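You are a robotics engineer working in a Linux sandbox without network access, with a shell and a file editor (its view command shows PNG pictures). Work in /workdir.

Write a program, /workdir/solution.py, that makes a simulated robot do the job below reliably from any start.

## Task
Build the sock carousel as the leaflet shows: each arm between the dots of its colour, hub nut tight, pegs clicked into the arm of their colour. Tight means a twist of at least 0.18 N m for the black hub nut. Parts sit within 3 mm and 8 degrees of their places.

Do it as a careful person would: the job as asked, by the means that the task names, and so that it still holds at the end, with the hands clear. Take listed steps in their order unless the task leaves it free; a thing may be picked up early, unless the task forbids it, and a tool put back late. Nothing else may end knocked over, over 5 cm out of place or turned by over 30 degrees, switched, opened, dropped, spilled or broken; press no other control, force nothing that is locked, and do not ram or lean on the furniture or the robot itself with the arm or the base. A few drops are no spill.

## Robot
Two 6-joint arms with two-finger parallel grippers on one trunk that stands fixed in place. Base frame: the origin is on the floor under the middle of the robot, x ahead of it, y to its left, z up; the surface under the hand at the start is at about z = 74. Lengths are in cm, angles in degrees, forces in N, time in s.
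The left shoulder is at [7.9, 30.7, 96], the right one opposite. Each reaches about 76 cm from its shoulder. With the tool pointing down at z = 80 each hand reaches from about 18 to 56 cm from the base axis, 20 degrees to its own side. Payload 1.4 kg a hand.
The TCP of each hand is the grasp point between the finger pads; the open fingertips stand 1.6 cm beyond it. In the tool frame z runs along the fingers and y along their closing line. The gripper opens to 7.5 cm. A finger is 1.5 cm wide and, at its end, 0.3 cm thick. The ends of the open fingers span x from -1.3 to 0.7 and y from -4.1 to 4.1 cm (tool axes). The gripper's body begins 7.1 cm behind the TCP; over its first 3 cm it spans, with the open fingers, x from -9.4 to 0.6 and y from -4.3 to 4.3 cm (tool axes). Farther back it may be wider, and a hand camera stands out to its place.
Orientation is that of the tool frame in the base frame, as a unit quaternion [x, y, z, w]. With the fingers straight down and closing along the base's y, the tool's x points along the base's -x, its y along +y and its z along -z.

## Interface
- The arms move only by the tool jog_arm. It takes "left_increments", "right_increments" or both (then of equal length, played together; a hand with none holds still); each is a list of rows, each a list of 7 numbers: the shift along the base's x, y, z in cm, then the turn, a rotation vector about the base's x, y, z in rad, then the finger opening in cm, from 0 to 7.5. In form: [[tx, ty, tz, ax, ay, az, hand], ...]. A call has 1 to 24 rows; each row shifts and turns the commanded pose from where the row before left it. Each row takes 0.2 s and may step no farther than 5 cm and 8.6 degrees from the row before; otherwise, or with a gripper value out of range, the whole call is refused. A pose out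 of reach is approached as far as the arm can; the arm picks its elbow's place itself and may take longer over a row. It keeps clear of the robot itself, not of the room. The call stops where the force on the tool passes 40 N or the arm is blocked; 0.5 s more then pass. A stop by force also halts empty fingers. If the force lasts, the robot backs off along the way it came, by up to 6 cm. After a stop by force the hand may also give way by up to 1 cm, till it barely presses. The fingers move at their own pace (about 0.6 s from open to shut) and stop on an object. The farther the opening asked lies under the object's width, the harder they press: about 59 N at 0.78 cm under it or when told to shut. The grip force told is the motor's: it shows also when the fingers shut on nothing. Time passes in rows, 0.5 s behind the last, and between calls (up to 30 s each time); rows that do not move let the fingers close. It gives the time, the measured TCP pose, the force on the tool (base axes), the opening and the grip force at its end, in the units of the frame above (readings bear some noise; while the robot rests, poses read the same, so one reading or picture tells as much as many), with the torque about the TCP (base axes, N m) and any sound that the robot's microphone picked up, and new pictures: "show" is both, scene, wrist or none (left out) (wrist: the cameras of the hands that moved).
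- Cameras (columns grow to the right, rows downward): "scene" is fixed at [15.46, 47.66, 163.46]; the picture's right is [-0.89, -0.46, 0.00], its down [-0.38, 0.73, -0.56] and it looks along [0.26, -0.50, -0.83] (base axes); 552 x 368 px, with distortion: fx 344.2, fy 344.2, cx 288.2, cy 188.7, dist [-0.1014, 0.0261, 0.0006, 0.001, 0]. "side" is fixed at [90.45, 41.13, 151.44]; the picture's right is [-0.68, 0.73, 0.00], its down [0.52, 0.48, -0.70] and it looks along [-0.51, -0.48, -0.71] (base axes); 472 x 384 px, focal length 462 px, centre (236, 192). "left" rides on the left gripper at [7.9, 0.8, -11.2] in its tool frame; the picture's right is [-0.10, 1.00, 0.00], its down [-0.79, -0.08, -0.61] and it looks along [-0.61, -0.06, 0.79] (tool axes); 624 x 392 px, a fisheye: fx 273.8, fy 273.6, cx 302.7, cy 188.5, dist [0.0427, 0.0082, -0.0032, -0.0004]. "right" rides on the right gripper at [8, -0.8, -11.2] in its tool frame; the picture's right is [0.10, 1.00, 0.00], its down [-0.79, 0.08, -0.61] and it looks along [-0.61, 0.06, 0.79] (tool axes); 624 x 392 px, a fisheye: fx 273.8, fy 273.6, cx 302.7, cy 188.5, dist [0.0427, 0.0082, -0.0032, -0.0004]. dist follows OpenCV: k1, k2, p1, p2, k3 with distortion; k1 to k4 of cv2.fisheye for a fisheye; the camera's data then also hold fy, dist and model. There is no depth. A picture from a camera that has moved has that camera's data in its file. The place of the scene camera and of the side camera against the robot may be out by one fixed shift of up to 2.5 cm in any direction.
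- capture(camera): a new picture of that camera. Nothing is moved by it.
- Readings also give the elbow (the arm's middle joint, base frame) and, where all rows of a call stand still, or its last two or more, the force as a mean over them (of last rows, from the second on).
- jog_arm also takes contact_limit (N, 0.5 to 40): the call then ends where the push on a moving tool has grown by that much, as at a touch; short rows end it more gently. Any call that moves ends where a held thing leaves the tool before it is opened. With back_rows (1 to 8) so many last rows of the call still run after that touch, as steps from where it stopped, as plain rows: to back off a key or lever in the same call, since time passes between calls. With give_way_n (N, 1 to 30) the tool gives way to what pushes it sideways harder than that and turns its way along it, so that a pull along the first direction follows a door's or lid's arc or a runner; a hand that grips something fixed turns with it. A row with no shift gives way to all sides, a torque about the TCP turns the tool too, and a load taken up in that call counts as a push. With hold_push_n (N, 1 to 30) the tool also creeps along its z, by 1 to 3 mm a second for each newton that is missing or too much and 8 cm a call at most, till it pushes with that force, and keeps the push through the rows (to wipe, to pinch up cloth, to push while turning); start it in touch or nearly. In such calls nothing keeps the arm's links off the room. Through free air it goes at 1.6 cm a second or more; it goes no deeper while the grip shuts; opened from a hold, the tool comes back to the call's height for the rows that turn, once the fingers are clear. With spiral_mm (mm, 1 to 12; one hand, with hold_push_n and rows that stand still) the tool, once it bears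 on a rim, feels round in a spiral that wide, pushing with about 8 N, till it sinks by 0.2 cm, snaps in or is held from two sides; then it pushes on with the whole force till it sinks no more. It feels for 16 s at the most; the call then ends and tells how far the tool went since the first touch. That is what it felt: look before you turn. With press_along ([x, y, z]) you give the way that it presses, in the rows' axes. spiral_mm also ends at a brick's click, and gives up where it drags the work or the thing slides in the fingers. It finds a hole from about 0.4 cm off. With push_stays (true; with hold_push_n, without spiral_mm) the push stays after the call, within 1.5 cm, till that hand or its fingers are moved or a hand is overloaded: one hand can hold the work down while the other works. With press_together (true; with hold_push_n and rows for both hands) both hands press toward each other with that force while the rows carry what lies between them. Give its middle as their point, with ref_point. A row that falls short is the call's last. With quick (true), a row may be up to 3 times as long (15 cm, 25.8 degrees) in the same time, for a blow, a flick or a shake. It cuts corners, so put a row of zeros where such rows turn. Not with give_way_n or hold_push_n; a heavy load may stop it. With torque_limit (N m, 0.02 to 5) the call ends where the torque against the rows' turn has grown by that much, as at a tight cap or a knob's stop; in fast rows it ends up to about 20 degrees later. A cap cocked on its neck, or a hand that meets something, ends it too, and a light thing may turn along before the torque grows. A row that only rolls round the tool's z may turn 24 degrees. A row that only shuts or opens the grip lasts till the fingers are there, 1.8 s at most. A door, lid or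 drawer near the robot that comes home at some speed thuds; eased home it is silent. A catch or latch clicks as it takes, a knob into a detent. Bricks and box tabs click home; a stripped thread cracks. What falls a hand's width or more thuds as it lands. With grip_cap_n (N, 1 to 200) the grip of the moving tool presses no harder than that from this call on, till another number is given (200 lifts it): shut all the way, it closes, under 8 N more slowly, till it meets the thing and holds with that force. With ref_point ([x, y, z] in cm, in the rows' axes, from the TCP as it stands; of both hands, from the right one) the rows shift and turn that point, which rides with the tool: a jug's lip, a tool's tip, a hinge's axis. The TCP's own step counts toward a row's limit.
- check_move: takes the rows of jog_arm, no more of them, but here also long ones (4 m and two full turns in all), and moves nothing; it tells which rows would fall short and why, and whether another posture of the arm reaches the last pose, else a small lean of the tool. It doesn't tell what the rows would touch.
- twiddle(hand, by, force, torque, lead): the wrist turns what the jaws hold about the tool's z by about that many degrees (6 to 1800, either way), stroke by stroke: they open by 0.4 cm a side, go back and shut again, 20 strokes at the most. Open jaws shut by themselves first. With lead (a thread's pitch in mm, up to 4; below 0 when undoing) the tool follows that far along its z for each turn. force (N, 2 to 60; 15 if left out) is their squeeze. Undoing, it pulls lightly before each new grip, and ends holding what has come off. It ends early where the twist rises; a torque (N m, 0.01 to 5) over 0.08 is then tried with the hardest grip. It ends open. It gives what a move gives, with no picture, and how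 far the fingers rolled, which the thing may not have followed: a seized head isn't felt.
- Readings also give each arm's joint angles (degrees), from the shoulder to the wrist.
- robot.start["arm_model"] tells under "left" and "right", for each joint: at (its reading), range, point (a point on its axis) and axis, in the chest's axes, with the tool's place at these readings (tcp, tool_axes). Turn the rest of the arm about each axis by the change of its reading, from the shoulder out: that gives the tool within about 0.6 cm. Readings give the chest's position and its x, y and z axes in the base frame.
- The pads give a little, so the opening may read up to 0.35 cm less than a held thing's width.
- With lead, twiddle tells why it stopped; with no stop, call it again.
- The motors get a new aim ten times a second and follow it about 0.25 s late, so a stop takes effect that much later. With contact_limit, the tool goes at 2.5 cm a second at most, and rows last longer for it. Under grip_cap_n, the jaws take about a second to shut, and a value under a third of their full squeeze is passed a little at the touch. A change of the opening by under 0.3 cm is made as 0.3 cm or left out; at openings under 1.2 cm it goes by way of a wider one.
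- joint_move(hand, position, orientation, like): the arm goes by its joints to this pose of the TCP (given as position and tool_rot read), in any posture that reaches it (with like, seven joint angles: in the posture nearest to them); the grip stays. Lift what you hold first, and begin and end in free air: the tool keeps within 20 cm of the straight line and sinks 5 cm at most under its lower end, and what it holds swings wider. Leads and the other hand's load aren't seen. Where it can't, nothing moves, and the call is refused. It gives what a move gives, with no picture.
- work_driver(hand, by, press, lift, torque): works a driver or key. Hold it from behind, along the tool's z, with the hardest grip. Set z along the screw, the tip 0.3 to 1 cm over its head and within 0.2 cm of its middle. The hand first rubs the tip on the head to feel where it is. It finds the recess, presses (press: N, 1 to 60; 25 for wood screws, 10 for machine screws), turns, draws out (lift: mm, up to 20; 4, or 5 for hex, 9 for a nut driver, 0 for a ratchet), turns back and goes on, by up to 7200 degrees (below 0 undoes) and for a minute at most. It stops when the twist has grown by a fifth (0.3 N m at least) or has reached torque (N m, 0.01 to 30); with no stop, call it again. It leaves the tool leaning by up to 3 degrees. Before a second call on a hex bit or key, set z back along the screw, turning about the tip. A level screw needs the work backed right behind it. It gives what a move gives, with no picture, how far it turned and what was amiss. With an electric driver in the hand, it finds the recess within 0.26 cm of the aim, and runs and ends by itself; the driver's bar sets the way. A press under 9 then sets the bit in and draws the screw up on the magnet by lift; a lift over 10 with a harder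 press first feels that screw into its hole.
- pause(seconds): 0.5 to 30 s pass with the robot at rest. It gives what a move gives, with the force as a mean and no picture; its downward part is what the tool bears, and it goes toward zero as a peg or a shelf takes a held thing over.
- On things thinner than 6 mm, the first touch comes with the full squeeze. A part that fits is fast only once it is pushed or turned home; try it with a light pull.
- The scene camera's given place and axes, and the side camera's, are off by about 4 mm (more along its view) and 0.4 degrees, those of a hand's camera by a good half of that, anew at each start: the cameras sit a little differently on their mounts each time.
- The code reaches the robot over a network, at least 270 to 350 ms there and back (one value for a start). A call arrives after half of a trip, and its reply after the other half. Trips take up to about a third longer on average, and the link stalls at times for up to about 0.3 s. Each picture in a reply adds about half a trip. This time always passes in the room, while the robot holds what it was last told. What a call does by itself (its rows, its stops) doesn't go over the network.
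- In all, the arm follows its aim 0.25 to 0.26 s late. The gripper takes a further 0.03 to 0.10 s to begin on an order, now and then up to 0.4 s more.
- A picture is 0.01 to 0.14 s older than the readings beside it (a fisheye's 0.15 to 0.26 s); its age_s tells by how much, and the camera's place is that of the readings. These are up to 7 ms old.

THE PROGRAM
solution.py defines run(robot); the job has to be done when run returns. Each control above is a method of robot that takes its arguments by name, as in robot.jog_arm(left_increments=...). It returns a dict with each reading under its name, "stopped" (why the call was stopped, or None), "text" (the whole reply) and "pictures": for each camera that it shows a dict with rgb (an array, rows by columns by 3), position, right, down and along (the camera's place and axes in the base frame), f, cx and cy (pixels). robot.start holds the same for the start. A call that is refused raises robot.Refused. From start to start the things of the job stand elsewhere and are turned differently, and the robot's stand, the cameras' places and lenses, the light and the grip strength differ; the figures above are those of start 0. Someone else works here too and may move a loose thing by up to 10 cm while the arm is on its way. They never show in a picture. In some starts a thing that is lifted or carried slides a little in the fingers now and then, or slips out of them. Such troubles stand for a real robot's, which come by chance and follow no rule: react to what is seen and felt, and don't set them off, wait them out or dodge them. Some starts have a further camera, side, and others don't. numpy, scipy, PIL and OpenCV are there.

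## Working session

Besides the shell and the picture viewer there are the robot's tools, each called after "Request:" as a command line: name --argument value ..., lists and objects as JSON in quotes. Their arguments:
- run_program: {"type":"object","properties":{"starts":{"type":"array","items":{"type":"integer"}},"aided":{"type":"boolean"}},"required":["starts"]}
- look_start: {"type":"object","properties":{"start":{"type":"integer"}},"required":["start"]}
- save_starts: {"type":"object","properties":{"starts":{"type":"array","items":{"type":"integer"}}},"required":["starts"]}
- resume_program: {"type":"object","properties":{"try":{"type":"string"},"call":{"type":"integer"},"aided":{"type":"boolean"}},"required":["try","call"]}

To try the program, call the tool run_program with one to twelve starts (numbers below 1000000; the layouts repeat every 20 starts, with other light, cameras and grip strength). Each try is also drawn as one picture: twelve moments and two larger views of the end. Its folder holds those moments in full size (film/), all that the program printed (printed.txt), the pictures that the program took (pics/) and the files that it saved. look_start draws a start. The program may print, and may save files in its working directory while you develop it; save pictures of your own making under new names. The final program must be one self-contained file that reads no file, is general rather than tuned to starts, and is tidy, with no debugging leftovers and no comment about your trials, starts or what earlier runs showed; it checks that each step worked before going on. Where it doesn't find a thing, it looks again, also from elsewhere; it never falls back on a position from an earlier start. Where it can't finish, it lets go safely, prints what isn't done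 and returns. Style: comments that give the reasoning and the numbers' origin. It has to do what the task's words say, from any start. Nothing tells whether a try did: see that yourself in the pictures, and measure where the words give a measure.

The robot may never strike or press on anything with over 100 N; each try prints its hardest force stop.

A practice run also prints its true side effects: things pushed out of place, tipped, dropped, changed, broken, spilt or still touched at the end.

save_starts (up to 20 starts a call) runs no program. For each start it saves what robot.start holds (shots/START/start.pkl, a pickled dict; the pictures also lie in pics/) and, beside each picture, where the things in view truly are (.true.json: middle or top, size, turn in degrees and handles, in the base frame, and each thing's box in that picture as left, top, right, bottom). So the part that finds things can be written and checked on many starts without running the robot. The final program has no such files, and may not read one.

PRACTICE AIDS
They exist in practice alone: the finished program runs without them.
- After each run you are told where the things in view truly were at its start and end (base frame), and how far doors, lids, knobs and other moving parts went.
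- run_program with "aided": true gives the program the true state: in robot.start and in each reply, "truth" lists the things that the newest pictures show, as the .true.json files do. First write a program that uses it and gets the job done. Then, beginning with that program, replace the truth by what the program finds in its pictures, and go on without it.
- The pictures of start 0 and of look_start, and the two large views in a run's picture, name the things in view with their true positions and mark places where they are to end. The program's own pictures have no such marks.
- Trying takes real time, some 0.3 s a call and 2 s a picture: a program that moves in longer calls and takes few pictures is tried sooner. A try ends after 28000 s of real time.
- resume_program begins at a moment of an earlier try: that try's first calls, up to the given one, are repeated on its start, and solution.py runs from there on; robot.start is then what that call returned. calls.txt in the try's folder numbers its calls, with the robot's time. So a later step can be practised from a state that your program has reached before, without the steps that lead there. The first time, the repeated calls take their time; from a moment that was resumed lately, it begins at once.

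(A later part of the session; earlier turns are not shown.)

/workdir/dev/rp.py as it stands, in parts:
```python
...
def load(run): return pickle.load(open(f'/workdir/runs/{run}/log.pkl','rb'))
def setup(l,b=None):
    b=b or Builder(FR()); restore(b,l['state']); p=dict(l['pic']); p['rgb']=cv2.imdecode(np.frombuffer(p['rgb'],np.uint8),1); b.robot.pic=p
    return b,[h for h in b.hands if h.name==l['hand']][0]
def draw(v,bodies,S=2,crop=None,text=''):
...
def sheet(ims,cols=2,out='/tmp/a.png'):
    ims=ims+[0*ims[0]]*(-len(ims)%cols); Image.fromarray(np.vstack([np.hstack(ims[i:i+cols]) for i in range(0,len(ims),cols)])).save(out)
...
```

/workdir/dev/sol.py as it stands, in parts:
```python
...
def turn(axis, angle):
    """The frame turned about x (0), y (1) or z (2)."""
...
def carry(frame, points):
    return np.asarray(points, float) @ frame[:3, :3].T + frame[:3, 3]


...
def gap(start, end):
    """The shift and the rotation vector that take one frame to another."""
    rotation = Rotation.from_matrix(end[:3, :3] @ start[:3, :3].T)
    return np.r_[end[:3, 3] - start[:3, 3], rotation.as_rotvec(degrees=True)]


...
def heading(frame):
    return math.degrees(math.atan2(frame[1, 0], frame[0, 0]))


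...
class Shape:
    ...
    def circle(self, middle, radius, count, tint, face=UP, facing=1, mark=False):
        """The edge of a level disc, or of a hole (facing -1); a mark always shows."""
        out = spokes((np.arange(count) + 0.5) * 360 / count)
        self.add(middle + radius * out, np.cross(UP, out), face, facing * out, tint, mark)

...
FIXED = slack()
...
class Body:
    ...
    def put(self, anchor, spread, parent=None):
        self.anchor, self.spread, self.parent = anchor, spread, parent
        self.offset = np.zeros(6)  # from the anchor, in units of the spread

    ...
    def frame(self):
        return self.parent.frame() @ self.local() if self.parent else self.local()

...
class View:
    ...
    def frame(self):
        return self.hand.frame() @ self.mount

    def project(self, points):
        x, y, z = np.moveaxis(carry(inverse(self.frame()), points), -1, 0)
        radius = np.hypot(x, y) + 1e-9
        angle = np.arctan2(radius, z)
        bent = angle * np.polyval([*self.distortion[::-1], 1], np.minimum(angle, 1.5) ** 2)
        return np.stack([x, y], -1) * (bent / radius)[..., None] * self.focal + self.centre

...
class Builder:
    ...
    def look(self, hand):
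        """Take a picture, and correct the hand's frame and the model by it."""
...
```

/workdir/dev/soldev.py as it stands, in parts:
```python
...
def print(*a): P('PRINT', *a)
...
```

```bash
cd /workdir/dev; cat src/p7.py; cat tail.py rp.py mk.sh lg.sh x3.py ed.py
```

```text
    # -- fine moves

    def settle(self, hand, goal, marks, tolerance, watch):
        """Come down on goal(), again and again, till the marks (points on the tool) lie
        over their places within the tolerance. The goal follows what the pictures show."""
        def miss():
            return np.linalg.norm((carry(goal(), marks) - carry(hand.frame(), marks))[:, :2],
                                  axis=1).max()

        self.travel(hand, at(z=RUN_UP + 1) @ goal())
        watch(self.look(hand))
        descent = hand.reach(goal()) - hand.reach(at(z=RUN_UP) @ goal())
        way, bias = np.where(descent < -0.05, -1, 1), np.zeros(6)
        for count in range(12):
            # A stroke scatters by most of a millimetre, so the bias is a running mean.
            bias = bias + hand.stroke(goal(), way, bias) / min(count + 1, 2.5)
            allowed = tolerance * (1 + 0.1 * count)
            if count == 0 or miss() < allowed:
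                watch(self.look(hand))
                if miss() < allowed:
                    return
        raise Trouble(f"the {hand} does not settle")

    def straddle(self, hand, part, grasp):
        """Bring the open fingers down on either side of a part."""
        kind = KINDS[part.kind]

        def watch(view):
            if view.support(part) < 0.38 and part not in self.fitted:
                self.kit.forget(part)
                self.kit.find_parts(view)
                raise Trouble(f"the {part} is not where it was")

        def goal(height=kind.hover):
            return at(z=height) @ part.frame() @ grasp

        hand.opening = kind.opening
        self.settle(hand, goal, [(1, 0, 1), (-1, 0, 1)], 0.25, watch)
        hand.send(hand.descent(hand.frame()[2, 3] - goal(0)[2, 3]))

    def shut(self, hand, part):
        """Shut the fingers on a part. Gives its frame, now centred between them."""
        kind = KINDS[part.kind]
        hand.set_opening(0)
        if not kind.widths[0] < hand.width < kind.widths[1]:
            hand.let_go(kind.opening)
            raise Trouble(f"the {part} is not between the fingers")
        aside = carry(inverse(hand.frame()) @ part.frame(), kind.pivot)[1]
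        return at(*-aside * hand.frame()[:3, 1]) @ part.frame()

    def pick(self, hand, part, grasp):
        kind = KINDS[part.kind]
        self.straddle(hand, part, grasp)
        centred = self.shut(hand, part)
        self.origin = part.local(), part.spread, part.parent
        # Seen while it still stands on its support, its height in the hand is known.
        part.put(centred, slack((0.25, 0.25, 0.02), kind.play, kind.pivot))
        hand.held = part
        try:
            if self.look(hand).support(part) > 0.6:
                hand.recentre(carry(part.frame(), kind.pivot))
        finally:
            part.put(inverse(hand.frame()) @ part.frame(), kind.in_hand, hand)
        hand.rise(3)

    def take(self, part, base, seats):
        """Get a part into a hand that can bring it to one of the seats on a base."""
        goals = [base.frame() @ seat for seat in seats]
        plan = self.plan(part, goals)
        if not plan:
            raise Trouble(f"no way to take the {part} to its place")
        _, hand, grasp, goal = plan
        seat = inverse(base.frame()) @ goal
        if not hand.held:
            self.pick(hand, part, grasp)
        return hand, lambda: base.frame() @ seat

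    def bring(self, hand, place, hover, tolerance):
        """Carry the held part to hover over place(). Gives the height that it got."""
        part = hand.held

        def watch(view):
            if view.support(part) < 0.75:
                self.kit.find_in_hand(view)
            if view.support(part) < 0.35:
                raise Trouble(f"the {part} is not seen in the fingers")

        def goal():
            return at(z=hover) @ place() @ inverse(part.local())

        self.settle(hand, goal, carry(part.local(), KINDS[part.kind].marks), tolerance, watch)
        return part.frame()[2, 3] - place()[2, 3]

    def release(self, hand, frame, spread, parent):
        """Leave the held part where it is expected, and rise clear of it."""
        part = hand.held
        kind = KINDS[part.kind]
        part.put(inverse(parent.frame()) @ frame if parent else frame, spread, parent)
        hand.let_go(kind.opening)
        hand.rise(kind.hover + 1.5)

    def put_back(self, hand):
        local, spread, parent = self.origin
        frame = parent.frame() @ local if parent else local
        hand.send(hand.descent(self.bring(hand, lambda: frame, 1.6, 0.15) + 0.1))
        self.release(hand, frame, spread, parent)

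    # -- the steps of the leaflet

    def fit_arm(self, arm):
        wheel, marks = self.kit.wheel, KINDS["arm"].marks
        seats = [turn(2, BEARINGS[arm.tint]) @ at((RIM_PIN + HUB_PIN) / 2, 0, RIM_TOP, yaw)
                 for yaw in (0, 180)]
        hand, place = self.take(arm, wheel, seats)

        def height():
            """Of the higher end; on the pins' tips it is 0.8 or more."""
            self.look(hand)
            return carry(inverse(place()) @ arm.frame(), marks)[:, 2].max()

        for _ in range(4):
            hand.send(hand.descent(self.bring(hand, place, PIN_TOP - RIM_TOP + 0.5, 0.08) + 0.3))
            if height() < 0.5:
                break
            hand.send(hand.wiggle())
            if height() < 0.5:
                break
            hand.rise(3)
        else:
            raise Trouble(f"the {arm} does not go onto its pins")
        arm.shape = arm_shape(arm.tint, open_holes=False)
        self.release(hand, place(), slack((0.1, 0.1, 0.3), (2, 3, 1)), wheel)
        if height() > 0.3:
            raise Trouble(f"the {arm} does not lie on its pins")
        arm.put(arm.anchor, PINNED, wheel)
        self.fitted.append(arm)

    def fit_nut(self, nut):
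        """Set the nut on the stud, where it sinks to the start of its thread."""
        wheel = self.kit.wheel
        hand, place = self.take(nut, wheel, [at(z=NUT_START, yaw=yaw) for yaw in range(0, 360, 30)])
        for _ in range(4):
            hand.send(hand.descent(self.bring(hand, place, STUD_TOP - NUT_START + 0.5, 0.12) + 0.4))
            self.look(hand)
            if nut.frame()[2, 3] - place()[2, 3] < 0.4:
                break
            hand.rise(3)
        else:
            raise Trouble("the nut does not go onto the stud")
        self.release(hand, wheel.frame() @ at(z=NUT_START), THREADED, wheel)
        self.fitted.append(nut)

    def widest_arc(self):
        """The hand, the lean and the run of yaws that turn the nut farthest in one grip.
        At a lean of 15 the wrist stands on the nut's axis, so the arm moves least."""
        arcs = []
        for hand, lean in itertools.product(self.hands, (15, 20, 25, 30)):
            def reached(yaw):
                frame = self.kit.wheel.frame() @ KINDS["nut"].grasp(yaw, lean)
                ends = [hand.solve(at(z=z) @ frame) for z in (NUT_SEAT, NUT_START + 4.5)]
                return all(joints is not None and joints[2] > 36 for joints in ends)

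            arcs += [(hand, lean, list(yaws)[1:-1])
                     for good, yaws in itertools.groupby(range(180, -181, -5), reached) if good]
        arcs = [arc for arc in arcs if len(arc[2]) > 8]
        if not arcs:
            raise Trouble("no hand can turn the nut")
        return max(arcs, key=lambda arc: len(arc[2]) - arc[1] / 2)

    def tighten(self, nut):
        kind = KINDS["nut"]
        for _ in range(30):  # six turns in all
            hand, lean, yaws = self.widest_arc()
            self.straddle(hand, nut, kind.grasp(yaws[0], lean))
            try:
                tight = self.wind(hand, self.shut(hand, nut), yaws[0] - yaws[-1])
            finally:
                hand.let_go(kind.opening)
            hand.rise(kind.hover + 1.5)
            if tight:
                self.look(hand)
                if nut.local()[2, 3] > NUT_SEAT + 0.25:
                    raise Trouble("the nut binds before it meets the arms")
                return
        raise Trouble("the nut does not get tight")

    def wind(self, hand, frame, angle):
        """Turn the gripped nut clockwise by an angle at most. Tells whether it got tight.

        The wheel lies loose, so the hand presses it onto the mat, where each newton
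        holds about 0.04 N m. From the seat on, the twist grows by 0.02 N m a degree.
        """
        nut, axis, start = self.kit.nut, at(*frame[:3, 3]), hand.frame()
        height, turned, twist, seated = nut.local()[2, 3], 0, 0, 0
        while turned < angle and twist < TIGHT:
            step = 4 if twist > 0.13 else 15 if height < NUT_SEAT + 0.3 else 45
            step = min(step, angle - turned)
            stops = turned + np.linspace(0, step, 1 + math.ceil(step / 7.5))[1:]
            path = [hand.reach(axis @ at(z=-PITCH * stop / 360, yaw=-stop) @ inverse(axis) @ start)
                    for stop in stops]
            hand.follow(path, force=min(22 + seated / 3, 30) if twist > 0.13 else 12)
            turned += step
            # The reading includes the joints' friction, as felt while the nut ran free.
            reading = hand.reply[hand.name + "_ft_torque"][2]
            if height > NUT_SEAT + 0.2 or not self.idling:
                self.idling.append(reading)
            twist = reading - np.median(self.idling)
            seated = seated + step if twist > 0.13 else 0
            if seated > 44:
                raise Trouble("the wheel turns with the nut")
        nut.put(at(z=max(height - PITCH * turned / 360, NUT_SEAT)), THREADED, self.kit.wheel)
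        return twist >= TIGHT

    def sockets(self, colour, inner):
        """The frames of a latched peg on its arm. It swivels, so any yaw will do."""
        arm = self.kit.arms[colour]
        outward = np.sign(arm.anchor[:3, 3] @ arm.anchor[:3, 0])
        return [at((-SOCKET if inner else SOCKET) * outward, 0, PEG_FOOT, yaw)
                for yaw in range(0, 360, 15)]

    def next_peg(self, inner):
        """The peg to fit next. The hardest goes first, while its neighbours leave room."""
        def cost(peg, inner):
            goals = self.kit.arms[peg.tint].frame() @ self.sockets(peg.tint, inner)
            plan = self.plan(peg, goals) if peg in self.kit.known else None
            return plan[0] if plan else 1000

        choices = []
        for colour in BEARINGS:
            pegs = [peg for peg in self.kit.pegs if peg.tint == colour and peg not in self.fitted]
            if inner and len(pegs) == 2:
                # Its twin has to reach the outer socket later.
                pairs = [(cost(a, True), cost(b, False), a) for a, b in (pegs, pegs[::-1])]
                choices.append(min(pairs, key=lambda pair: pair[0] + pair[1])[::2])
            elif pegs and not inner:
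                choices.append((cost(pegs[0], False), pegs[0]))
        return max(choices, key=lambda choice: choice[0] % 1000)[1]

    def fit_peg(self, peg, inner):
        arm = self.kit.arms[peg.tint]
        hand, place = self.take(peg, arm, self.sockets(peg.tint, inner))
        for _ in range(4):
            if self.press(hand, self.bring(hand, place, COLLAR_TOP - PEG_FOOT + 0.5, 0.1)):
                break
            hand.relax()
            hand.rise(3)
        else:
            raise Trouble(f"the {peg} does not click")
        self.fitted.append(peg)
        self.release(hand, place(), UPRIGHT, arm)
        self.look(hand)

    def press(self, hand, height):
        """Lower a peg into its socket and push harder till it snaps, at 5 to 25 N."""
        hand.snapped = False
        hand.send(hand.descent(height))
        aimed, offset = hand.aimed_joints(), hand.push_offset(1, hand.joints)
        force = 0
        while not hand.snapped and force < 36:
            hand.send([aimed + offset * (force + more) for more in (1.5, 3, 4.5, 6)])
            force += 6
        if force:
            hand.send([aimed + offset * less for less in np.linspace(force, 0, 5)[1:]])
        return hand.snapped

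    # -- the whole job

    def recover(self, trouble):
        """Bring the model back in line with what the hands hold and see."""
        for hand in self.hands:
            if hand.held and hand.width < KINDS[hand.held.kind].widths[0] - 0.3:
                print(f"the {hand.held} has slipped out")
                hand.held.put(hand.held.frame(), LOOSE)
                self.kit.forget(hand.held)
                hand.held = None
        if isinstance(trouble, Lost):
            self.locate(trouble.hand)

    def attempt(self, step, part, *arguments):
        """Do a step, and try it afresh if something goes wrong."""
        trouble = None
        for count in range(6):
            try:
                if trouble:
                    self.recover(trouble)
                if part.parent in self.hands and count % 2 == 0:
                    self.put_back(part.parent)
                self.scout([part], part.frame()[:3, 3])
                if part in self.fitted and step != self.tighten:
                    return
                return step(part, *arguments)
            except Trouble as new:
                trouble = new
                print(trouble)
        raise trouble

    def build(self):
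        kit = self.kit
        self.survey()
        for colour in ("green", "purple", "orange", "blue", "yellow", "red"):
            self.attempt(self.fit_arm, kit.arms[colour])
        self.attempt(self.fit_nut, kit.nut)
        self.attempt(self.tighten, kit.nut)
        for inner in 6 * [True] + 6 * [False]:
            self.attempt(self.fit_peg, self.next_peg(inner), inner)

    def finish(self):
        """Put down what is still held, and take the hands clear."""
        for hand in self.hands:
            try:
                self.recover(None)
                if hand.held:
                    self.put_back(hand)
                self.park(hand)
            except Trouble as trouble:
                print(trouble)


def run(robot):
    builder = Builder(robot)
    try:
        builder.build()
    except Trouble as trouble:
        print("Not finished:", trouble)
    builder.finish()


# ======================= development only =======================
import pickle, base64, zlib, time, traceback, re, functools
np.set_printoptions(precision=2, suppress=True, linewidth=200)
DEV = dict(log=[], calls=0, pics=0, truth=None, t=0, texts=[])
def _bodies(b):
    k = b.kit
    return [k.wheel, k.board, *k.racks, *k.arms.values(), *k.pegs, k.nut, *b.hands]
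def snapshot(b):
    B = _bodies(b); ix = lambda x: None if x is None else B.index(x)
    skip = ('robot', 'shape', 'parent', 'held', 'reply')
    return dict(bodies=[({k: (v.copy() if hasattr(v, 'copy') else v) for k, v in x.__dict__.items() if k not in skip}, ix(x.parent), ix(getattr(x, 'held', None))) for x in B],
                known=[ix(x) for x in b.kit.known], fitted=[ix(x) for x in b.fitted],
                extra={k: (v.copy() if hasattr(v, 'copy') else v) for k, v in b.__dict__.items() if k not in ('robot', 'kit', 'hands', 'fitted') and isinstance(v, (np.ndarray, float, int, list))}, origin=b.origin and (b.origin[0], b.origin[1], ix(b.origin[2])))
def restore(b, s):
    B = _bodies(b)
    for x, (d, p, h) in zip(B, s['bodies']):
        x.__dict__.update({k: (v.copy() if hasattr(v, 'copy') else v) for k, v in d.items()}); x.parent = None if p is None else B[p]
        if x.kind == 'arm' and x.parent is B[0]: x.shape = arm_shape(x.tint, False)
        if isinstance(x, Hand): x.held = None if h is None else B[h]
    b.kit.known = [B[i] for i in s['known']]; b.fitted = [B[i] for i in s['fitted']]; b.__dict__.update(s.get('extra', {}))
    if s.get('origin'): o = s['origin']; b.origin = o[0], o[1], None if o[2] is None else B[o[2]]
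class _Spy:
    def __init__(s, r): s.r = r; s.start = r.start; s.Refused = r.Refused
    def __getattr__(s, n):
        f = getattr(s.r, n)
        def g(**k):
            d = f(**k); DEV['calls'] += 1; DEV['t'] = d.get('time', DEV['t'])
            if d.get('truth'): DEV['truth'] = d['truth']
            x = [l for l in d['text'].split('\n') if l and not re.match(r'time:|(left|right)_(position|tool_rot|ft_force|ft_torque|grip_width|grip_force|joint angles|elbow):|chest |(right|left) joints allow|truth|(right|left)_mean force', l)]
            if x and n != 'capture': P('  TEXT', x)
            if n == 'capture':
                DEV['pics'] += 1; p = dict(d['pictures'][k['camera']]); p['rgb'] = cv2.imencode('.png', p['rgb'])[1].tobytes()
                DEV['log'].append(dict(n=DEV['pics'], call=DEV['calls'], hand=k['camera'], pic=p, state=snapshot(DEV['b']), truth=d.get('truth'), where=[f.name for f in traceback.extract_stack()[:-1] if f.name not in ('w', 'picture')][-3:]))
            return d
        return g
def P(*a): DEV['texts'].append(f"[{DEV['calls']:4d} {DEV['t']:6.1f}] " + ' '.join(map(str, a)))
_print = print
def print(*a): P('PRINT', *a)
def hook(cls, name, before=None, after=None):
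    f = getattr(cls, name, None)
    if f is None: return
    def w(s, *a, **k):
        if before: before(s, *a, **k)
        r = f(s, *a, **k)
        if after: after(r, s, *a, **k)
        return r
    setattr(cls, name, w)
def _truth(b, part):
    if part.kind == 'nut': return 'z %.2f' % (part.frame()[2, 3] - MAT)
    T = [t for t in DEV['log'][-1]['truth'] or [] if t['name'].startswith(part.tint + (' car' if part.kind == 'arm' else ' swi'))]
    if not T: return ''
    F = DEV.get('shift', np.eye(4)) @ part.frame(); c = carry(F, [0, 0, .72 if part.kind == 'arm' else 3.6])
    t = min(T, key=lambda t: np.linalg.norm(np.array(t['centre']) - c))
    return f"true {t['centre']} yaw {t['yaw']} tilt {t['tilt']} est-true {c - t['centre']} {wrapped(2 * (heading(F) - t['yaw'])) / 2:.1f}"
def _after_look(v, b, hand, *a, **k):
    w = b.kit.wheel; s = ''
    part = hand.held or DEV.get('part')
    if part: s = f"{part} {v.confirmed.get(part)}/{v.expected.get(part)} off {part.spread @ part.offset} " + _truth(b, part)
    P(f"  look{DEV['pics']} {hand.name[0]} sup {v.support(*b.kit.known):.2f} corr {gap(DEV['before'], hand.frame())} wheel {w.frame()[:2, 3]} {heading(w.frame()):.1f} {v.confirmed.get(w)}/{v.expected.get(w)}", s)
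def _check(b, *a, **k):
    DEV.setdefault('checks', {})[DEV['calls']] = snapshot(b); DEV['part'] = a[0] if a and isinstance(a[0], Body) else None; P('==== STEP', *map(str, a))
def _plan(b, hand, part, grasp):
    DEV['part'] = part; P('  pick', hand.name, part, 'lean %.0f' % math.degrees(math.asin(np.clip(grasp[2, 0], -1, 1)) * -1), hand.solve(part.frame() @ grasp))
def _after_survey(r, b):
    k = b.kit; P('survey', [h.errors for h in b.hands], 'missing', [str(x) for x in _bodies(b)[:-2] if x not in k.known], 'known', len(k.known), 'board', k.board.frame()[:3, 3], heading(k.board.frame()))
    T = [(t, p) for l in DEV['log'] for t in l['truth'] or [] for p in k.pegs if p in k.known and t['name'].startswith(p.tint + ' swi')]
    D = [np.array(t['centre']) - carry(p.frame(), [0, 0, 3.6]) for t, p in T]; D = [d for d in D if np.linalg.norm(d) < 8]
    if D: 
        A = np.array([carry(p.frame(), [0, 0, 3.6]) for t, p in T]); B = np.array([t['centre'] for t, p in T]); m = np.linalg.norm(A - B, axis=1) < 8; A, B = A[m, :2] @ [1, 1j], B[m, :2] @ [1, 1j]
        r = ((B - B.mean()) * np.conj(A - A.mean())).sum(); r /= abs(r); t = B.mean() - r * A.mean(); DEV['shift'] = at(t.real, t.imag, 0, np.degrees(np.angle(r))); P('  shift', t, np.degrees(np.angle(r)), np.abs(r * A + t - B).mean())
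hook(Builder, 'look', lambda b, h, *a, **k: DEV.update(before=h.frame()), _after_look)
hook(Builder, 'survey', None, _after_survey)
hook(Builder, 'pick', _plan)
for _n in ('fit_arm', 'fit_peg', 'fit_nut', 'tighten'): hook(Builder, _n, _check)
hook(Builder, 'settle', None, lambda r, b, h, goal, *a, **k: P('  settled', gap(goal(), h.frame()), 'q', h.joints, 'lag', h.lag))
hook(Hand, 'stroke', None, lambda r, h, goal, *a: P('    stroke', gap(goal, h.frame())))
hook(Hand, 'set_opening', None, lambda r, h, o: P('  width', h.width))
hook(Builder, 'route', None, lambda r, b, h, s, g, *a: P('  route room %.1f rows %d top %.1f' % (r[0], len(r[1] or []), max([h.frame_at(j)[2, 3] for j in r[1] or []] + [0]))))
hook(Hand, 'follow', None, lambda r, h, p, force=0: force and P('    wind F%.0f' % force, h.reply[h.name + '_ft_force'], h.reply[h.name + '_ft_torque'], 'yaw %.0f' % heading(h.frame() @ DOWN)))
hook(Builder, 'press', lambda b, h, z: DEV.update(z0=h.frame(), c0=DEV['calls']), lambda r, b, h, z: P('  pressed', r, 'calls', DEV['calls'] - DEV['c0'], 'height %.2f' % z, gap(DEV['z0'], h.frame())))
hook(Kit, 'find_in_hand', lambda k, v: DEV.update(l0=v.hand.held.local(), n0=v.confirmed[v.hand.held]), lambda r, k, v: P('  in_hand', DEV['n0'], '->', v.confirmed[v.hand.held], v.expected[v.hand.held], gap(DEV['l0'], v.hand.held.local())))
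hook(Builder, 'put_back', lambda b, h: P('  PUT BACK', h.held))
hook(Builder, 'locate', None, lambda r, b, h: P('  located', h.name, b.kit.wheel.frame()[:2, 3], heading(b.kit.wheel.frame()), 'unknown', [str(x) for x in _bodies(b)[:-2] if x not in b.kit.known]))
_init = Builder.__init__
def _new(s, r): _init(s, r); DEV['b'] = s
Builder.__init__ = _new
_run = run
def dump(): pickle.dump(dict(log=DEV['log'], checks=DEV.get('checks'), shift=DEV.get('shift'), last=snapshot(DEV['b']), calls=DEV['calls']), open('log.pkl', 'wb'))
def run(robot):
    try:
        if 'EXPERIMENT' in globals():
            b = Builder(_Spy(robot))
            if 'STATE' in globals():
                s, DEV['shift'], DEV['calls'] = pickle.loads(zlib.decompress(base64.b64decode(STATE))); restore(b, s)
            EXPERIMENT(b)
        else: _run(_Spy(robot))
    except Exception: print(traceback.format_exc())
    finally:
        dump(); P('cpu', time.process_time(), 'pics', DEV['pics'])
        open('log.txt', 'w').write('\n'.join(DEV['texts']) + '\n')
"""replay helpers"""
import sys,pickle,glob,builtins; sys.path.insert(0,'/workdir/dev')
import numpy as np,cv2
from PIL import Image
import sol; from sol import *
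_t=open('/workdir/dev/tail.py').read(); exec(_t[_t.index('def _bodies'):_t.index('class _Spy')])
np.set_printoptions(precision=2,suppress=True,linewidth=200)
class FR:
    start=pickle.load(open('/workdir/shots/0/start.pkl','rb'))
    def capture(s,camera): return {'pictures':{camera:s.pic}}
def load(run): return pickle.load(open(f'/workdir/runs/{run}/log.pkl','rb'))
def setup(l,b=None):
    b=b or Builder(FR()); restore(b,l['state']); p=dict(l['pic']); p['rgb']=cv2.imdecode(np.frombuffer(p['rgb'],np.uint8),1); b.robot.pic=p
    return b,[h for h in b.hands if h.name==l['hand']][0]
def draw(v,bodies,S=2,crop=None,text=''):
    im=cv2.resize((v.light**(1/2.2)*255).astype(np.uint8),None,fx=S,fy=S,interpolation=cv2.INTER_CUBIC)
    if bodies:
        o=Outline(v,bodies,bodies)
        if len(o.points):
            off,f=v.find_edges(o,np.full(len(o.points),2))
            for p,e,k in zip(o.pixels,off,f): cv2.circle(im,tuple(np.round((p+.5)*S-.5).astype(int)),1 if S>1.2 else 0,(0,255,255) if k and abs(e)<1 else (255,0,255),-1)
    if crop: im=im[int(crop[1]*S):int(crop[3]*S),int(crop[0]*S):int(crop[2]*S)].copy()
    cv2.putText(im,text,(4,14),0,.5,(255,255,0),1); return im
def sheet(ims,cols=2,out='/tmp/a.png'):
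    ims=ims+[0*ims[0]]*(-len(ims)%cols); Image.fromarray(np.vstack([np.hstack(ims[i:i+cols]) for i in range(0,len(ims),cols)])).save(out)
def show(run,ns,S=1,cols=2,crop=None,fit=True):
    L=load(run)['log']; ims=[]
    for l in L:
        if l['n'] in ns:
            b,h=setup(l)
            try: v=b.look(h) if fit else h.picture()
            except Trouble as t: print(l['n'],t); v=h.picture()
            ims.append(draw(v,b.kit.known if fit else [],S,crop,f"{l['n']} {l['where'][-2:]}"))
    sheet(ims,cols)
if __name__=='__main__':
    a=sys.argv; show(a[1],list(map(int,a[2].split(','))),float(a[3]) if len(a)>3 else 1,int(a[4]) if len(a)>4 else 2,tuple(map(int,a[5].split(','))) if len(a)>5 and a[5]!='-' else None,len(a)<=6)
#!/bin/bash
# mk.sh [experiment.py [run call]] : builds the development solution
cd /workdir/dev
cat src/p[1-9].py > sol.py
cat sol.py tail.py $1 > soldev.py
cp soldev.py ../solution.py
if [ -n "$2" ]; then python - "$2" "$3" >> ../solution.py <<'P'
import pickle,sys,zlib,base64
L=pickle.load(open(f'/workdir/runs/{sys.argv[1]}/log.pkl','rb')); c=int(sys.argv[2])
s=L['checks'][c] if L['checks'] and c in L['checks'] else L['last'] if c==L['calls'] else [l['state'] for l in L['log'] if l['call']==c][0]
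print('STATE=',repr(base64.b64encode(zlib.compress(pickle.dumps((s,L['shift'] if L['shift'] is not None else __import__('numpy').eye(4),c)))).decode()))
P
fi
python -m py_compile ../solution.py
#!/bin/bash
# lg.sh run : compact log
grep -v "route\|stroke \[" /workdir/runs/$1/log.txt | sed 's/corr \[[^]]*\]//; s/off \[0. 0. 0. 0. 0. 0.\]//; s/ q \[.*//; s/  */ /g; s/\[ /[/g' | cut -c1-${2:-190}
def EXPERIMENT(b):
    for inner in [True] * 3:
        b.attempt(b.fit_peg, b.next_peg(inner), inner)
    b.finish()
def sub(f,a,b,n=1):
    f='/workdir/dev/src/'+f if '/' not in f and f!='tail.py' else f
    s=open(f).read(); assert s.count(a)>=1,(f,a); assert n==0 or s.count(a)==1,('many',f,a); open(f,'w').write(s.replace(a,b))
def between(f,a,z,b):
    f='/workdir/dev/src/'+f if '/' not in f and f!='tail.py' else f
    s=open(f).read(); i=s.index(a); j=s.index(z,i) if z else len(s); open(f,'w').write(s[:i]+b+s[j:])
```

```bash
cd /workdir/dev; ./lg.sh 024_start5 200 | head -70; python rp.py 024_start5 3,4,5,6,7,8 1 2; ls /workdir/runs | tail -20
```

```text
[157 0.0] ==== STEP yellow peg True
[157 0.0] pick right yellow peg lean 35 [4.07 42.8 89.46 9.95 -2.01 -3.14]
[160 316.1] look1 r sup 0.90 wheel [48.77 5.33] 0.1 21/34 yellow peg 32/38 off [-0. -0. 0. -0.25 -0.39 -3.84] true [60.0, -26.9, 78.7] yaw 0.0 tilt 0 est-true [-0.04 0.01 -0. ] -3.9
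[162 320.3] look2 r sup 0.87 wheel [48.77 5.33] 0.1 8/11 yellow peg 32/34 off [-0. -0.02 0. -0.04 -0.95 -8.44] true [60.0, -26.9, 78.7] yaw 0.0 tilt 0 est-true [-0.07 -0.03 -0. ] -8.5
[164 324.4] look3 r sup 0.93 wheel [48.77 5.33] 0.1 0/0 yellow peg 34/37 off [0. -0.05 0. -0.34 -1.06 -13.62] true [60.0, -26.9, 78.7] yaw 0.0 tilt 0 est-true [-0.07 -0.04 -0. ] -13.7
[164 324.4] settled [0.01 -0.16 0.15 -0.07 0.6 5.08]
[166 330.3] width 1.1
[167 330.3] look4 r sup 0.89 wheel [48.77 5.33] 0.1 0/0 yellow peg 7/7 true [60.0, -27.0, 78.7] yaw -8.0 tilt 1 est-true [-0.07 0.08 -0. ] -5.7
[170 337.7] look5 r sup 0.87 wheel [48.74 5.45] -0.2 99/106 yellow peg 12/18 off [0.05 -0.07 -0. -0.18 -0.28 1.73] true [53.4, 6.3, 84.0] yaw 50.0 tilt 1 est-true [-0.16 -0.01 0.28] -3.5
[170 337.7] in_hand 12 -> 19 21 [0.25 0.01 -0.03 -1.46 -3.25 -0.91]
[172 342.0] look6 r sup 0.94 wheel [48.76 5.45] -0.2 117/123 yellow peg 15/18 off [0.1 0.04 0.01 0.17 -0.67 -0.42] true [53.5, 7.0, 80.8] yaw 47.0 tilt 4 est-true [-0.35 -0.18 0.15] -2.4
[175 349.5] look7 r sup 0.92 wheel [48.76 5.43] -0.2 99/110 yellow peg 11/13 off [-0.04 0.07 -0.03 0.15 -0.36 -0.26] true [54.0, 6.9, 80.6] yaw 47.0 tilt 4 est-true [-0.36 -0.28 0.13] -2.1
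[181 367.3] look8 r sup 0.93 wheel [49. 5.61] -0.2 113/120 yellow peg 12/16 off [-0.01 0.05 -0.01 0.12 -0.13 0.05] true [54.1, 7.1, 81.0] yaw 47.0 tilt 3 est-true [-0.38 -0.26 0.15] -2.2
[183 371.4] look9 r sup 0.86 wheel [49.01 5.65] -0.2 113/122 yellow peg 15/20 off [-0.04 0.04 -0.04 0.13 -0.63 -0.34] true [54.0, 7.5, 81.6] yaw 46.0 tilt 3 est-true [-0.34 -0.27 0.17] -2.5
[183 371.4] PRINT the right hand cannot reach its aim
[183 371.4] ==== STEP yellow peg True
[183 371.4] PRINT no way to take the yellow peg to its place
[183 371.4] PUT BACK yellow peg
[185 377.4] look10 r sup 0.93 wheel [49.01 5.65] -0.2 3/3 yellow peg 13/19 off [0.02 0.11 0.02 0.38 0.14 0.7 ] true [60.3, -26.1, 83.7] yaw -10.0 tilt 3 est-true [-0.88 0.12 0.04] -1.6
[185 377.4] in_hand 13 -> 13 19 [-0. -0. -0. 0.02 0.03 0.09]
[187 381.6] look11 r sup 0.87 wheel [49.01 5.65] -0.2 0/0 yellow peg 7/19 off [-0.04 0.08 0. 0.19 0.1 -1.24] true [60.7, -27.3, 80.8] yaw -13.0 tilt 1 est-true [-0.52 0.07 0.1 ] -3.0
[187 381.6] in_hand 7 -> 6 19 [-0.01 -0. 0. -0.27 -0.02 -0.27]
[187 381.6] PRINT the yellow peg is not seen in the fingers
[187 381.6] ==== STEP yellow peg True
[189 387.7] look12 r sup 0.83 wheel [48.79 5.39] -0.1 101/106 yellow peg 8/19 off [-0.01 0.06 0. 0.25 0.08 -0.11] true [54.0, 7.2, 84.3] yaw 33.0 tilt 2 est-true [-0.44 -0.25 0.19] -2.1
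[189 387.7] in_hand 8 -> 8 19 [0. -0. 0. -0.01 -0.01 -0. ]
[191 392.0] look13 r sup 0.87 wheel [48.78 5.34] -0.2 104/113 yellow peg 2/11 off [0.01 0. 0.01 0.02 0.11 -0.01] true [53.7, 6.9, 80.3] yaw 32.0 tilt 4 est-true [-0.43 -0.38 0.22] -2.0
[191 392.0] in_hand 2 -> 2 11 [-0. -0. -0. 0. 0. -0.01]
[191 392.0] PRINT the yellow peg is not seen in the fingers
[191 392.0] PUT BACK yellow peg
[193 398.3] look14 r sup 0.89 wheel [48.78 5.34] -0.2 0/0 yellow peg 7/20 off [0.01 0.12 0.02 0.59 0.22 0.43] true [60.1, -26.3, 84.0] yaw -11.0 tilt 2 est-true [-0.73 0.08 0.11] -1.6
[193 398.3] in_hand 7 -> 11 29 [1.8 -0.05 -0.18 2.13 6.76 0.73]
[195 402.5] look15 r sup 0.88 wheel [48.78 5.34] -0.2 0/0 yellow peg 11/18 off [0.02 -0.04 -0. 0.48 0.05 0.86] true [61.3, -27.6, 81.1] yaw -11.0 tilt 5 est-true [-1.66 0.26 -0.89] -1.5
[195 402.5] in_hand 11 -> 11 18 [-0. -0. 0. -0.01 0. -0.03]
[197 406.6] look16 r sup 0.89 wheel [48.78 5.34] -0.2 0/0 yellow peg 15/28 off [-0.08 -0.07 -0.02 0.65 0.52 2.55] true [61.6, -27.1, 81.2] yaw -12.0 tilt 5 est-true [-1.64 0.23 -0.88] -0.1
[197 406.6] in_hand 15 -> 12 29 [0. 0.01 -0. 1.07 -0.01 1.05]
[197 406.6] settled [0.03 0.06 0.02 0.14 0.13 0.03]
[200 411.9] width 3.19
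[201 413.5] ==== STEP yellow peg True
[201 413.5] pick right yellow peg lean 35 [6.25 44.16 87.81 10.84 -12.08 -15.68]
[203 415.6] look17 r sup 0.87 wheel [48.78 5.34] -0.2 0/0 yellow peg 13/35 off [0. 0.01 0. -2.44 0.14 0.28] true [62.5, -27.0, 80.4] yaw -12.0 tilt 5 est-true [-2.51 0.21 -1.7 ] -1.3
[203 415.6] PRINT the yellow peg is not where it was
[203 415.6] ==== STEP yellow peg True
[203 415.6] pick right yellow peg lean 35 [3.96 43.86 87.48 10.94 -2.46 -2.93]
[205 418.5] look18 r sup 0.82 wheel [48.78 5.34] -0.2 21/27 yellow peg 9/38 off [0. -0.01 0. 1.42 0.17 1.95] true [62.5, -27.0, 80.4] yaw -12.0 tilt 5 est-true [-2.5 0.01 -1.7 ] 13.9
[205 418.5] PRINT the yellow peg is not where it was
[205 418.5] PRINT Traceback (most recent call last):
 File "solution.py", line 1640, in run
 EXPERIMENT(b)
 ~~~~~~~~~~^^^
 File "solution.py", line 1648, in EXPERIMENT
 b.attempt(b.fit_peg, b.next_peg(inner), inner)
 ~~~~~~~~~^^^^^^^^^^^^^^^^^^^^^^^^^^^^^^^^^^^^^
 File "solution.py", line 1513, in attempt
 raise trouble
 File "solution.py", line 1509, in attempt
 return step(part, *arguments)
 File "solution.py", line 1589, in w
 r = f(s, *a, **k)
 File "solution.py", line 1459, in fit_peg
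 hand, place = self.take(peg, arm, self.sockets(peg.tint, inner))
 ~~~~~~~~~^^^^^^^^^^^^^^^^^^^^^^^^^^^^^^^^^^^^^^^^^
 File "solution.py", line 1293, in take
 self.pick(hand, part, grasp)
 ~~~~~~~~~^^^^^^^^^^^^^^^^^^^
 File "solution.py", line 1589, in w
 r = f(s, *a, **k)
 File "solution.py", line 1271, in pick
 self.straddle(hand, part, grasp)
 ~~~~~~~~~~~~~^^^^^^^^^^^^^^^^^^^
015_start15
015_start17
015_start19
015_start2
015_start3
015_start4
015_start5
015_start7
015_start8
016_start4
016_start5
016_start9
017_start5
018_start5
019_start5
020_start5
021_start5
022_start5
023_start5
024_start5
```

```bash
cd /workdir/dev; python rp.py 024_start5 3,4,6,7 2 2 130,80,480,340 raw; cp /tmp/a.png /tmp/b.png; python rp.py 024_start5 3,4,6,7 2 2 130,80,480,340
```

```text
(no output)
```

View /tmp/b.png

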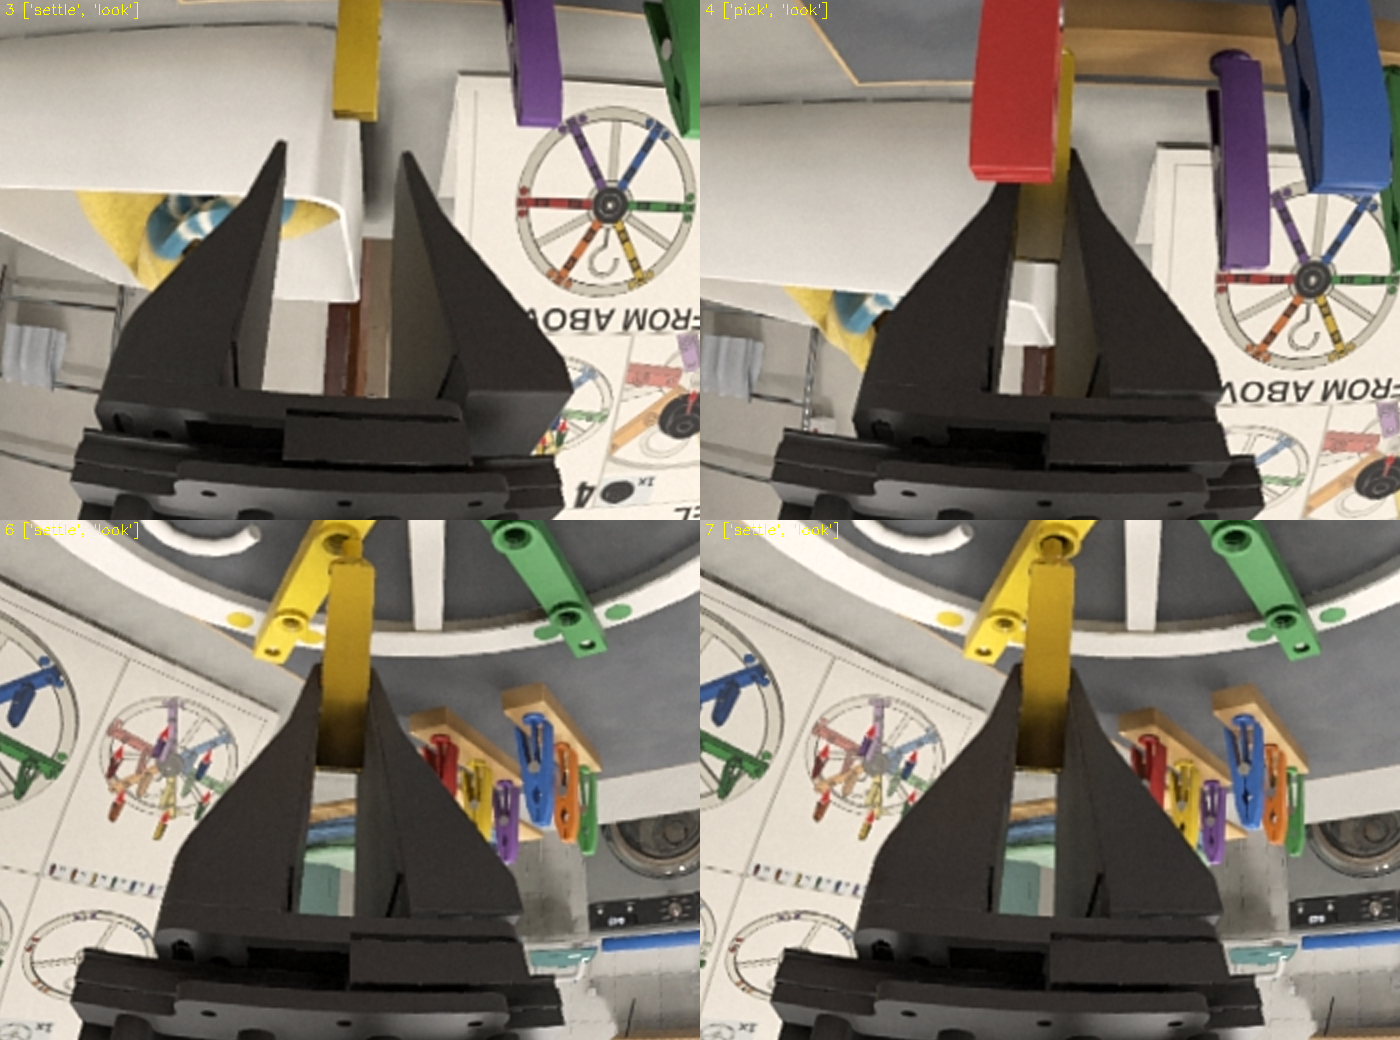

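View /tmp/a.png

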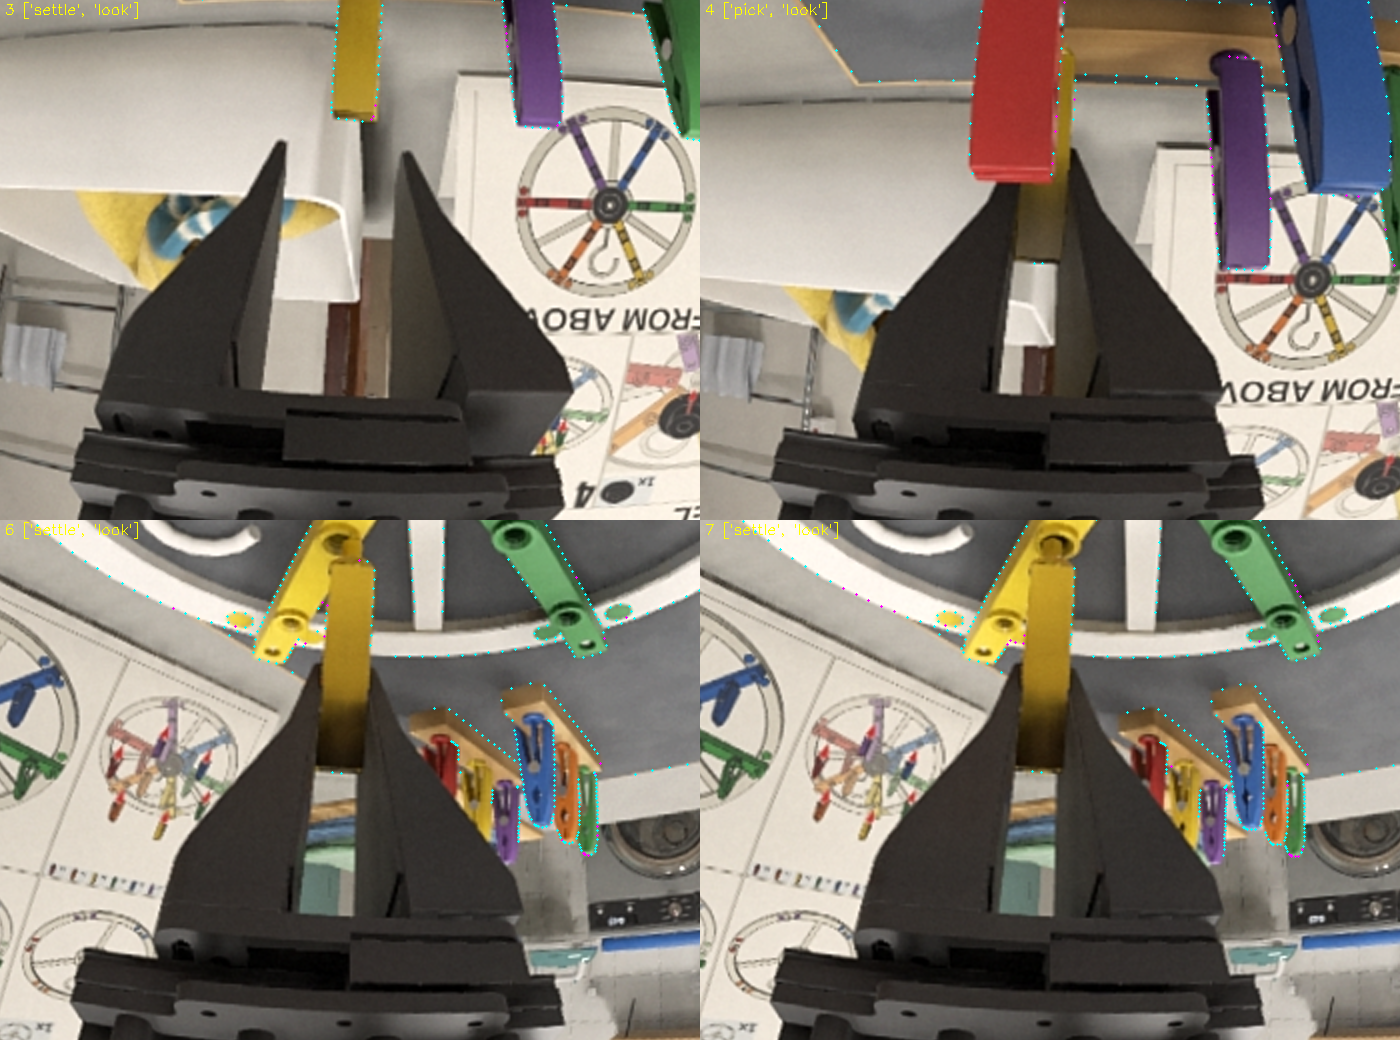

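```bash
cd /workdir/dev; cat > t1.py <<'E'
from rp import *
L=load('024_start5')['log']; ims=[]
for l in L:
    if l['n'] in (4,5,6,7,10,11):
        b,h=setup(l); peg=h.held
        if l['n']==5: a5=peg.anchor.copy()
        hs=peg.spread
        if l['n']>5: peg.put(a5,FIXED,h)
        elif l['n']==5: peg.put(a5,FIXED,h)
        v=b.look(h)
        im=draw(v,[peg],5,(262,60,352,225),str(l['n']))
        for p in v.project(carry(peg.frame(),[[0,0,0],[0,0,.5],[0,0,1.0],[0,0,1.6]])): cv2.circle(im,tuple(np.round((p-[262,60]+.5)*5-.5).astype(int)),2,(255,0,0),-1)
        ims.append(im)
        T=[t for t in l['truth'] if t['name'].startswith('yellow swi')]
        c=carry(load('024_start5')['shift']@peg.frame(),[0,0,3.6]); t=min(T,key=lambda t:np.linalg.norm(c-t['centre']))
        print(l['n'],c-t['centre'],t, gap(np.eye(4),turn(2,-heading(peg.frame()))@peg.frame())[3:])
sheet(ims[1:5],4)
E
python t1.py
```

```text
4 [-0.07  0.08 -0.  ] {'name': 'yellow swivel peg', 'centre': [60.0, -27.0, 78.7], 'size': [2.0, 1.3, 7.2], 'yaw': -8.0, 'tilt': 1, 'foot_top_z': [75.1, 82.3]} [-0.21 -1.09 -0.  ]
5 [-0.22  0.01  0.28] {'name': 'yellow swivel peg', 'centre': [53.4, 6.3, 84.0], 'size': [2.0, 1.3, 7.2], 'yaw': 50.0, 'tilt': 1, 'foot_top_z': [80.3, 87.6]} [-0.17  1.59  0.  ]
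6 [-0.15  0.13  0.24] {'name': 'yellow swivel peg', 'centre': [53.5, 7.0, 80.8], 'size': [2.0, 1.3, 7.2], 'yaw': 47.0, 'tilt': 4, 'foot_top_z': [77.1, 84.5]} [-0.73  4.68  0.03]
7 [-0.07  0.09  0.26] {'name': 'yellow swivel peg', 'centre': [54.0, 6.9, 80.6], 'size': [2.0, 1.3, 7.2], 'yaw': 47.0, 'tilt': 4, 'foot_top_z': [76.9, 84.2]} [-0.92  4.04  0.03]
10 [-0.5   0.06  0.12] {'name': 'yellow swivel peg', 'centre': [60.3, -26.1, 83.7], 'size': [2.0, 1.3, 7.2], 'yaw': -10.0, 'tilt': 3, 'foot_top_z': [80.1, 87.4]} [-0.66  4.39  0.03]
11 [-0.09 -0.    0.21] {'name': 'yellow swivel peg', 'centre': [60.7, -27.3, 80.8], 'size': [2.0, 1.3, 7.2], 'yaw': -13.0, 'tilt': 1, 'foot_top_z': [77.2, 84.4]} [-0.99  1.64  0.01]
```

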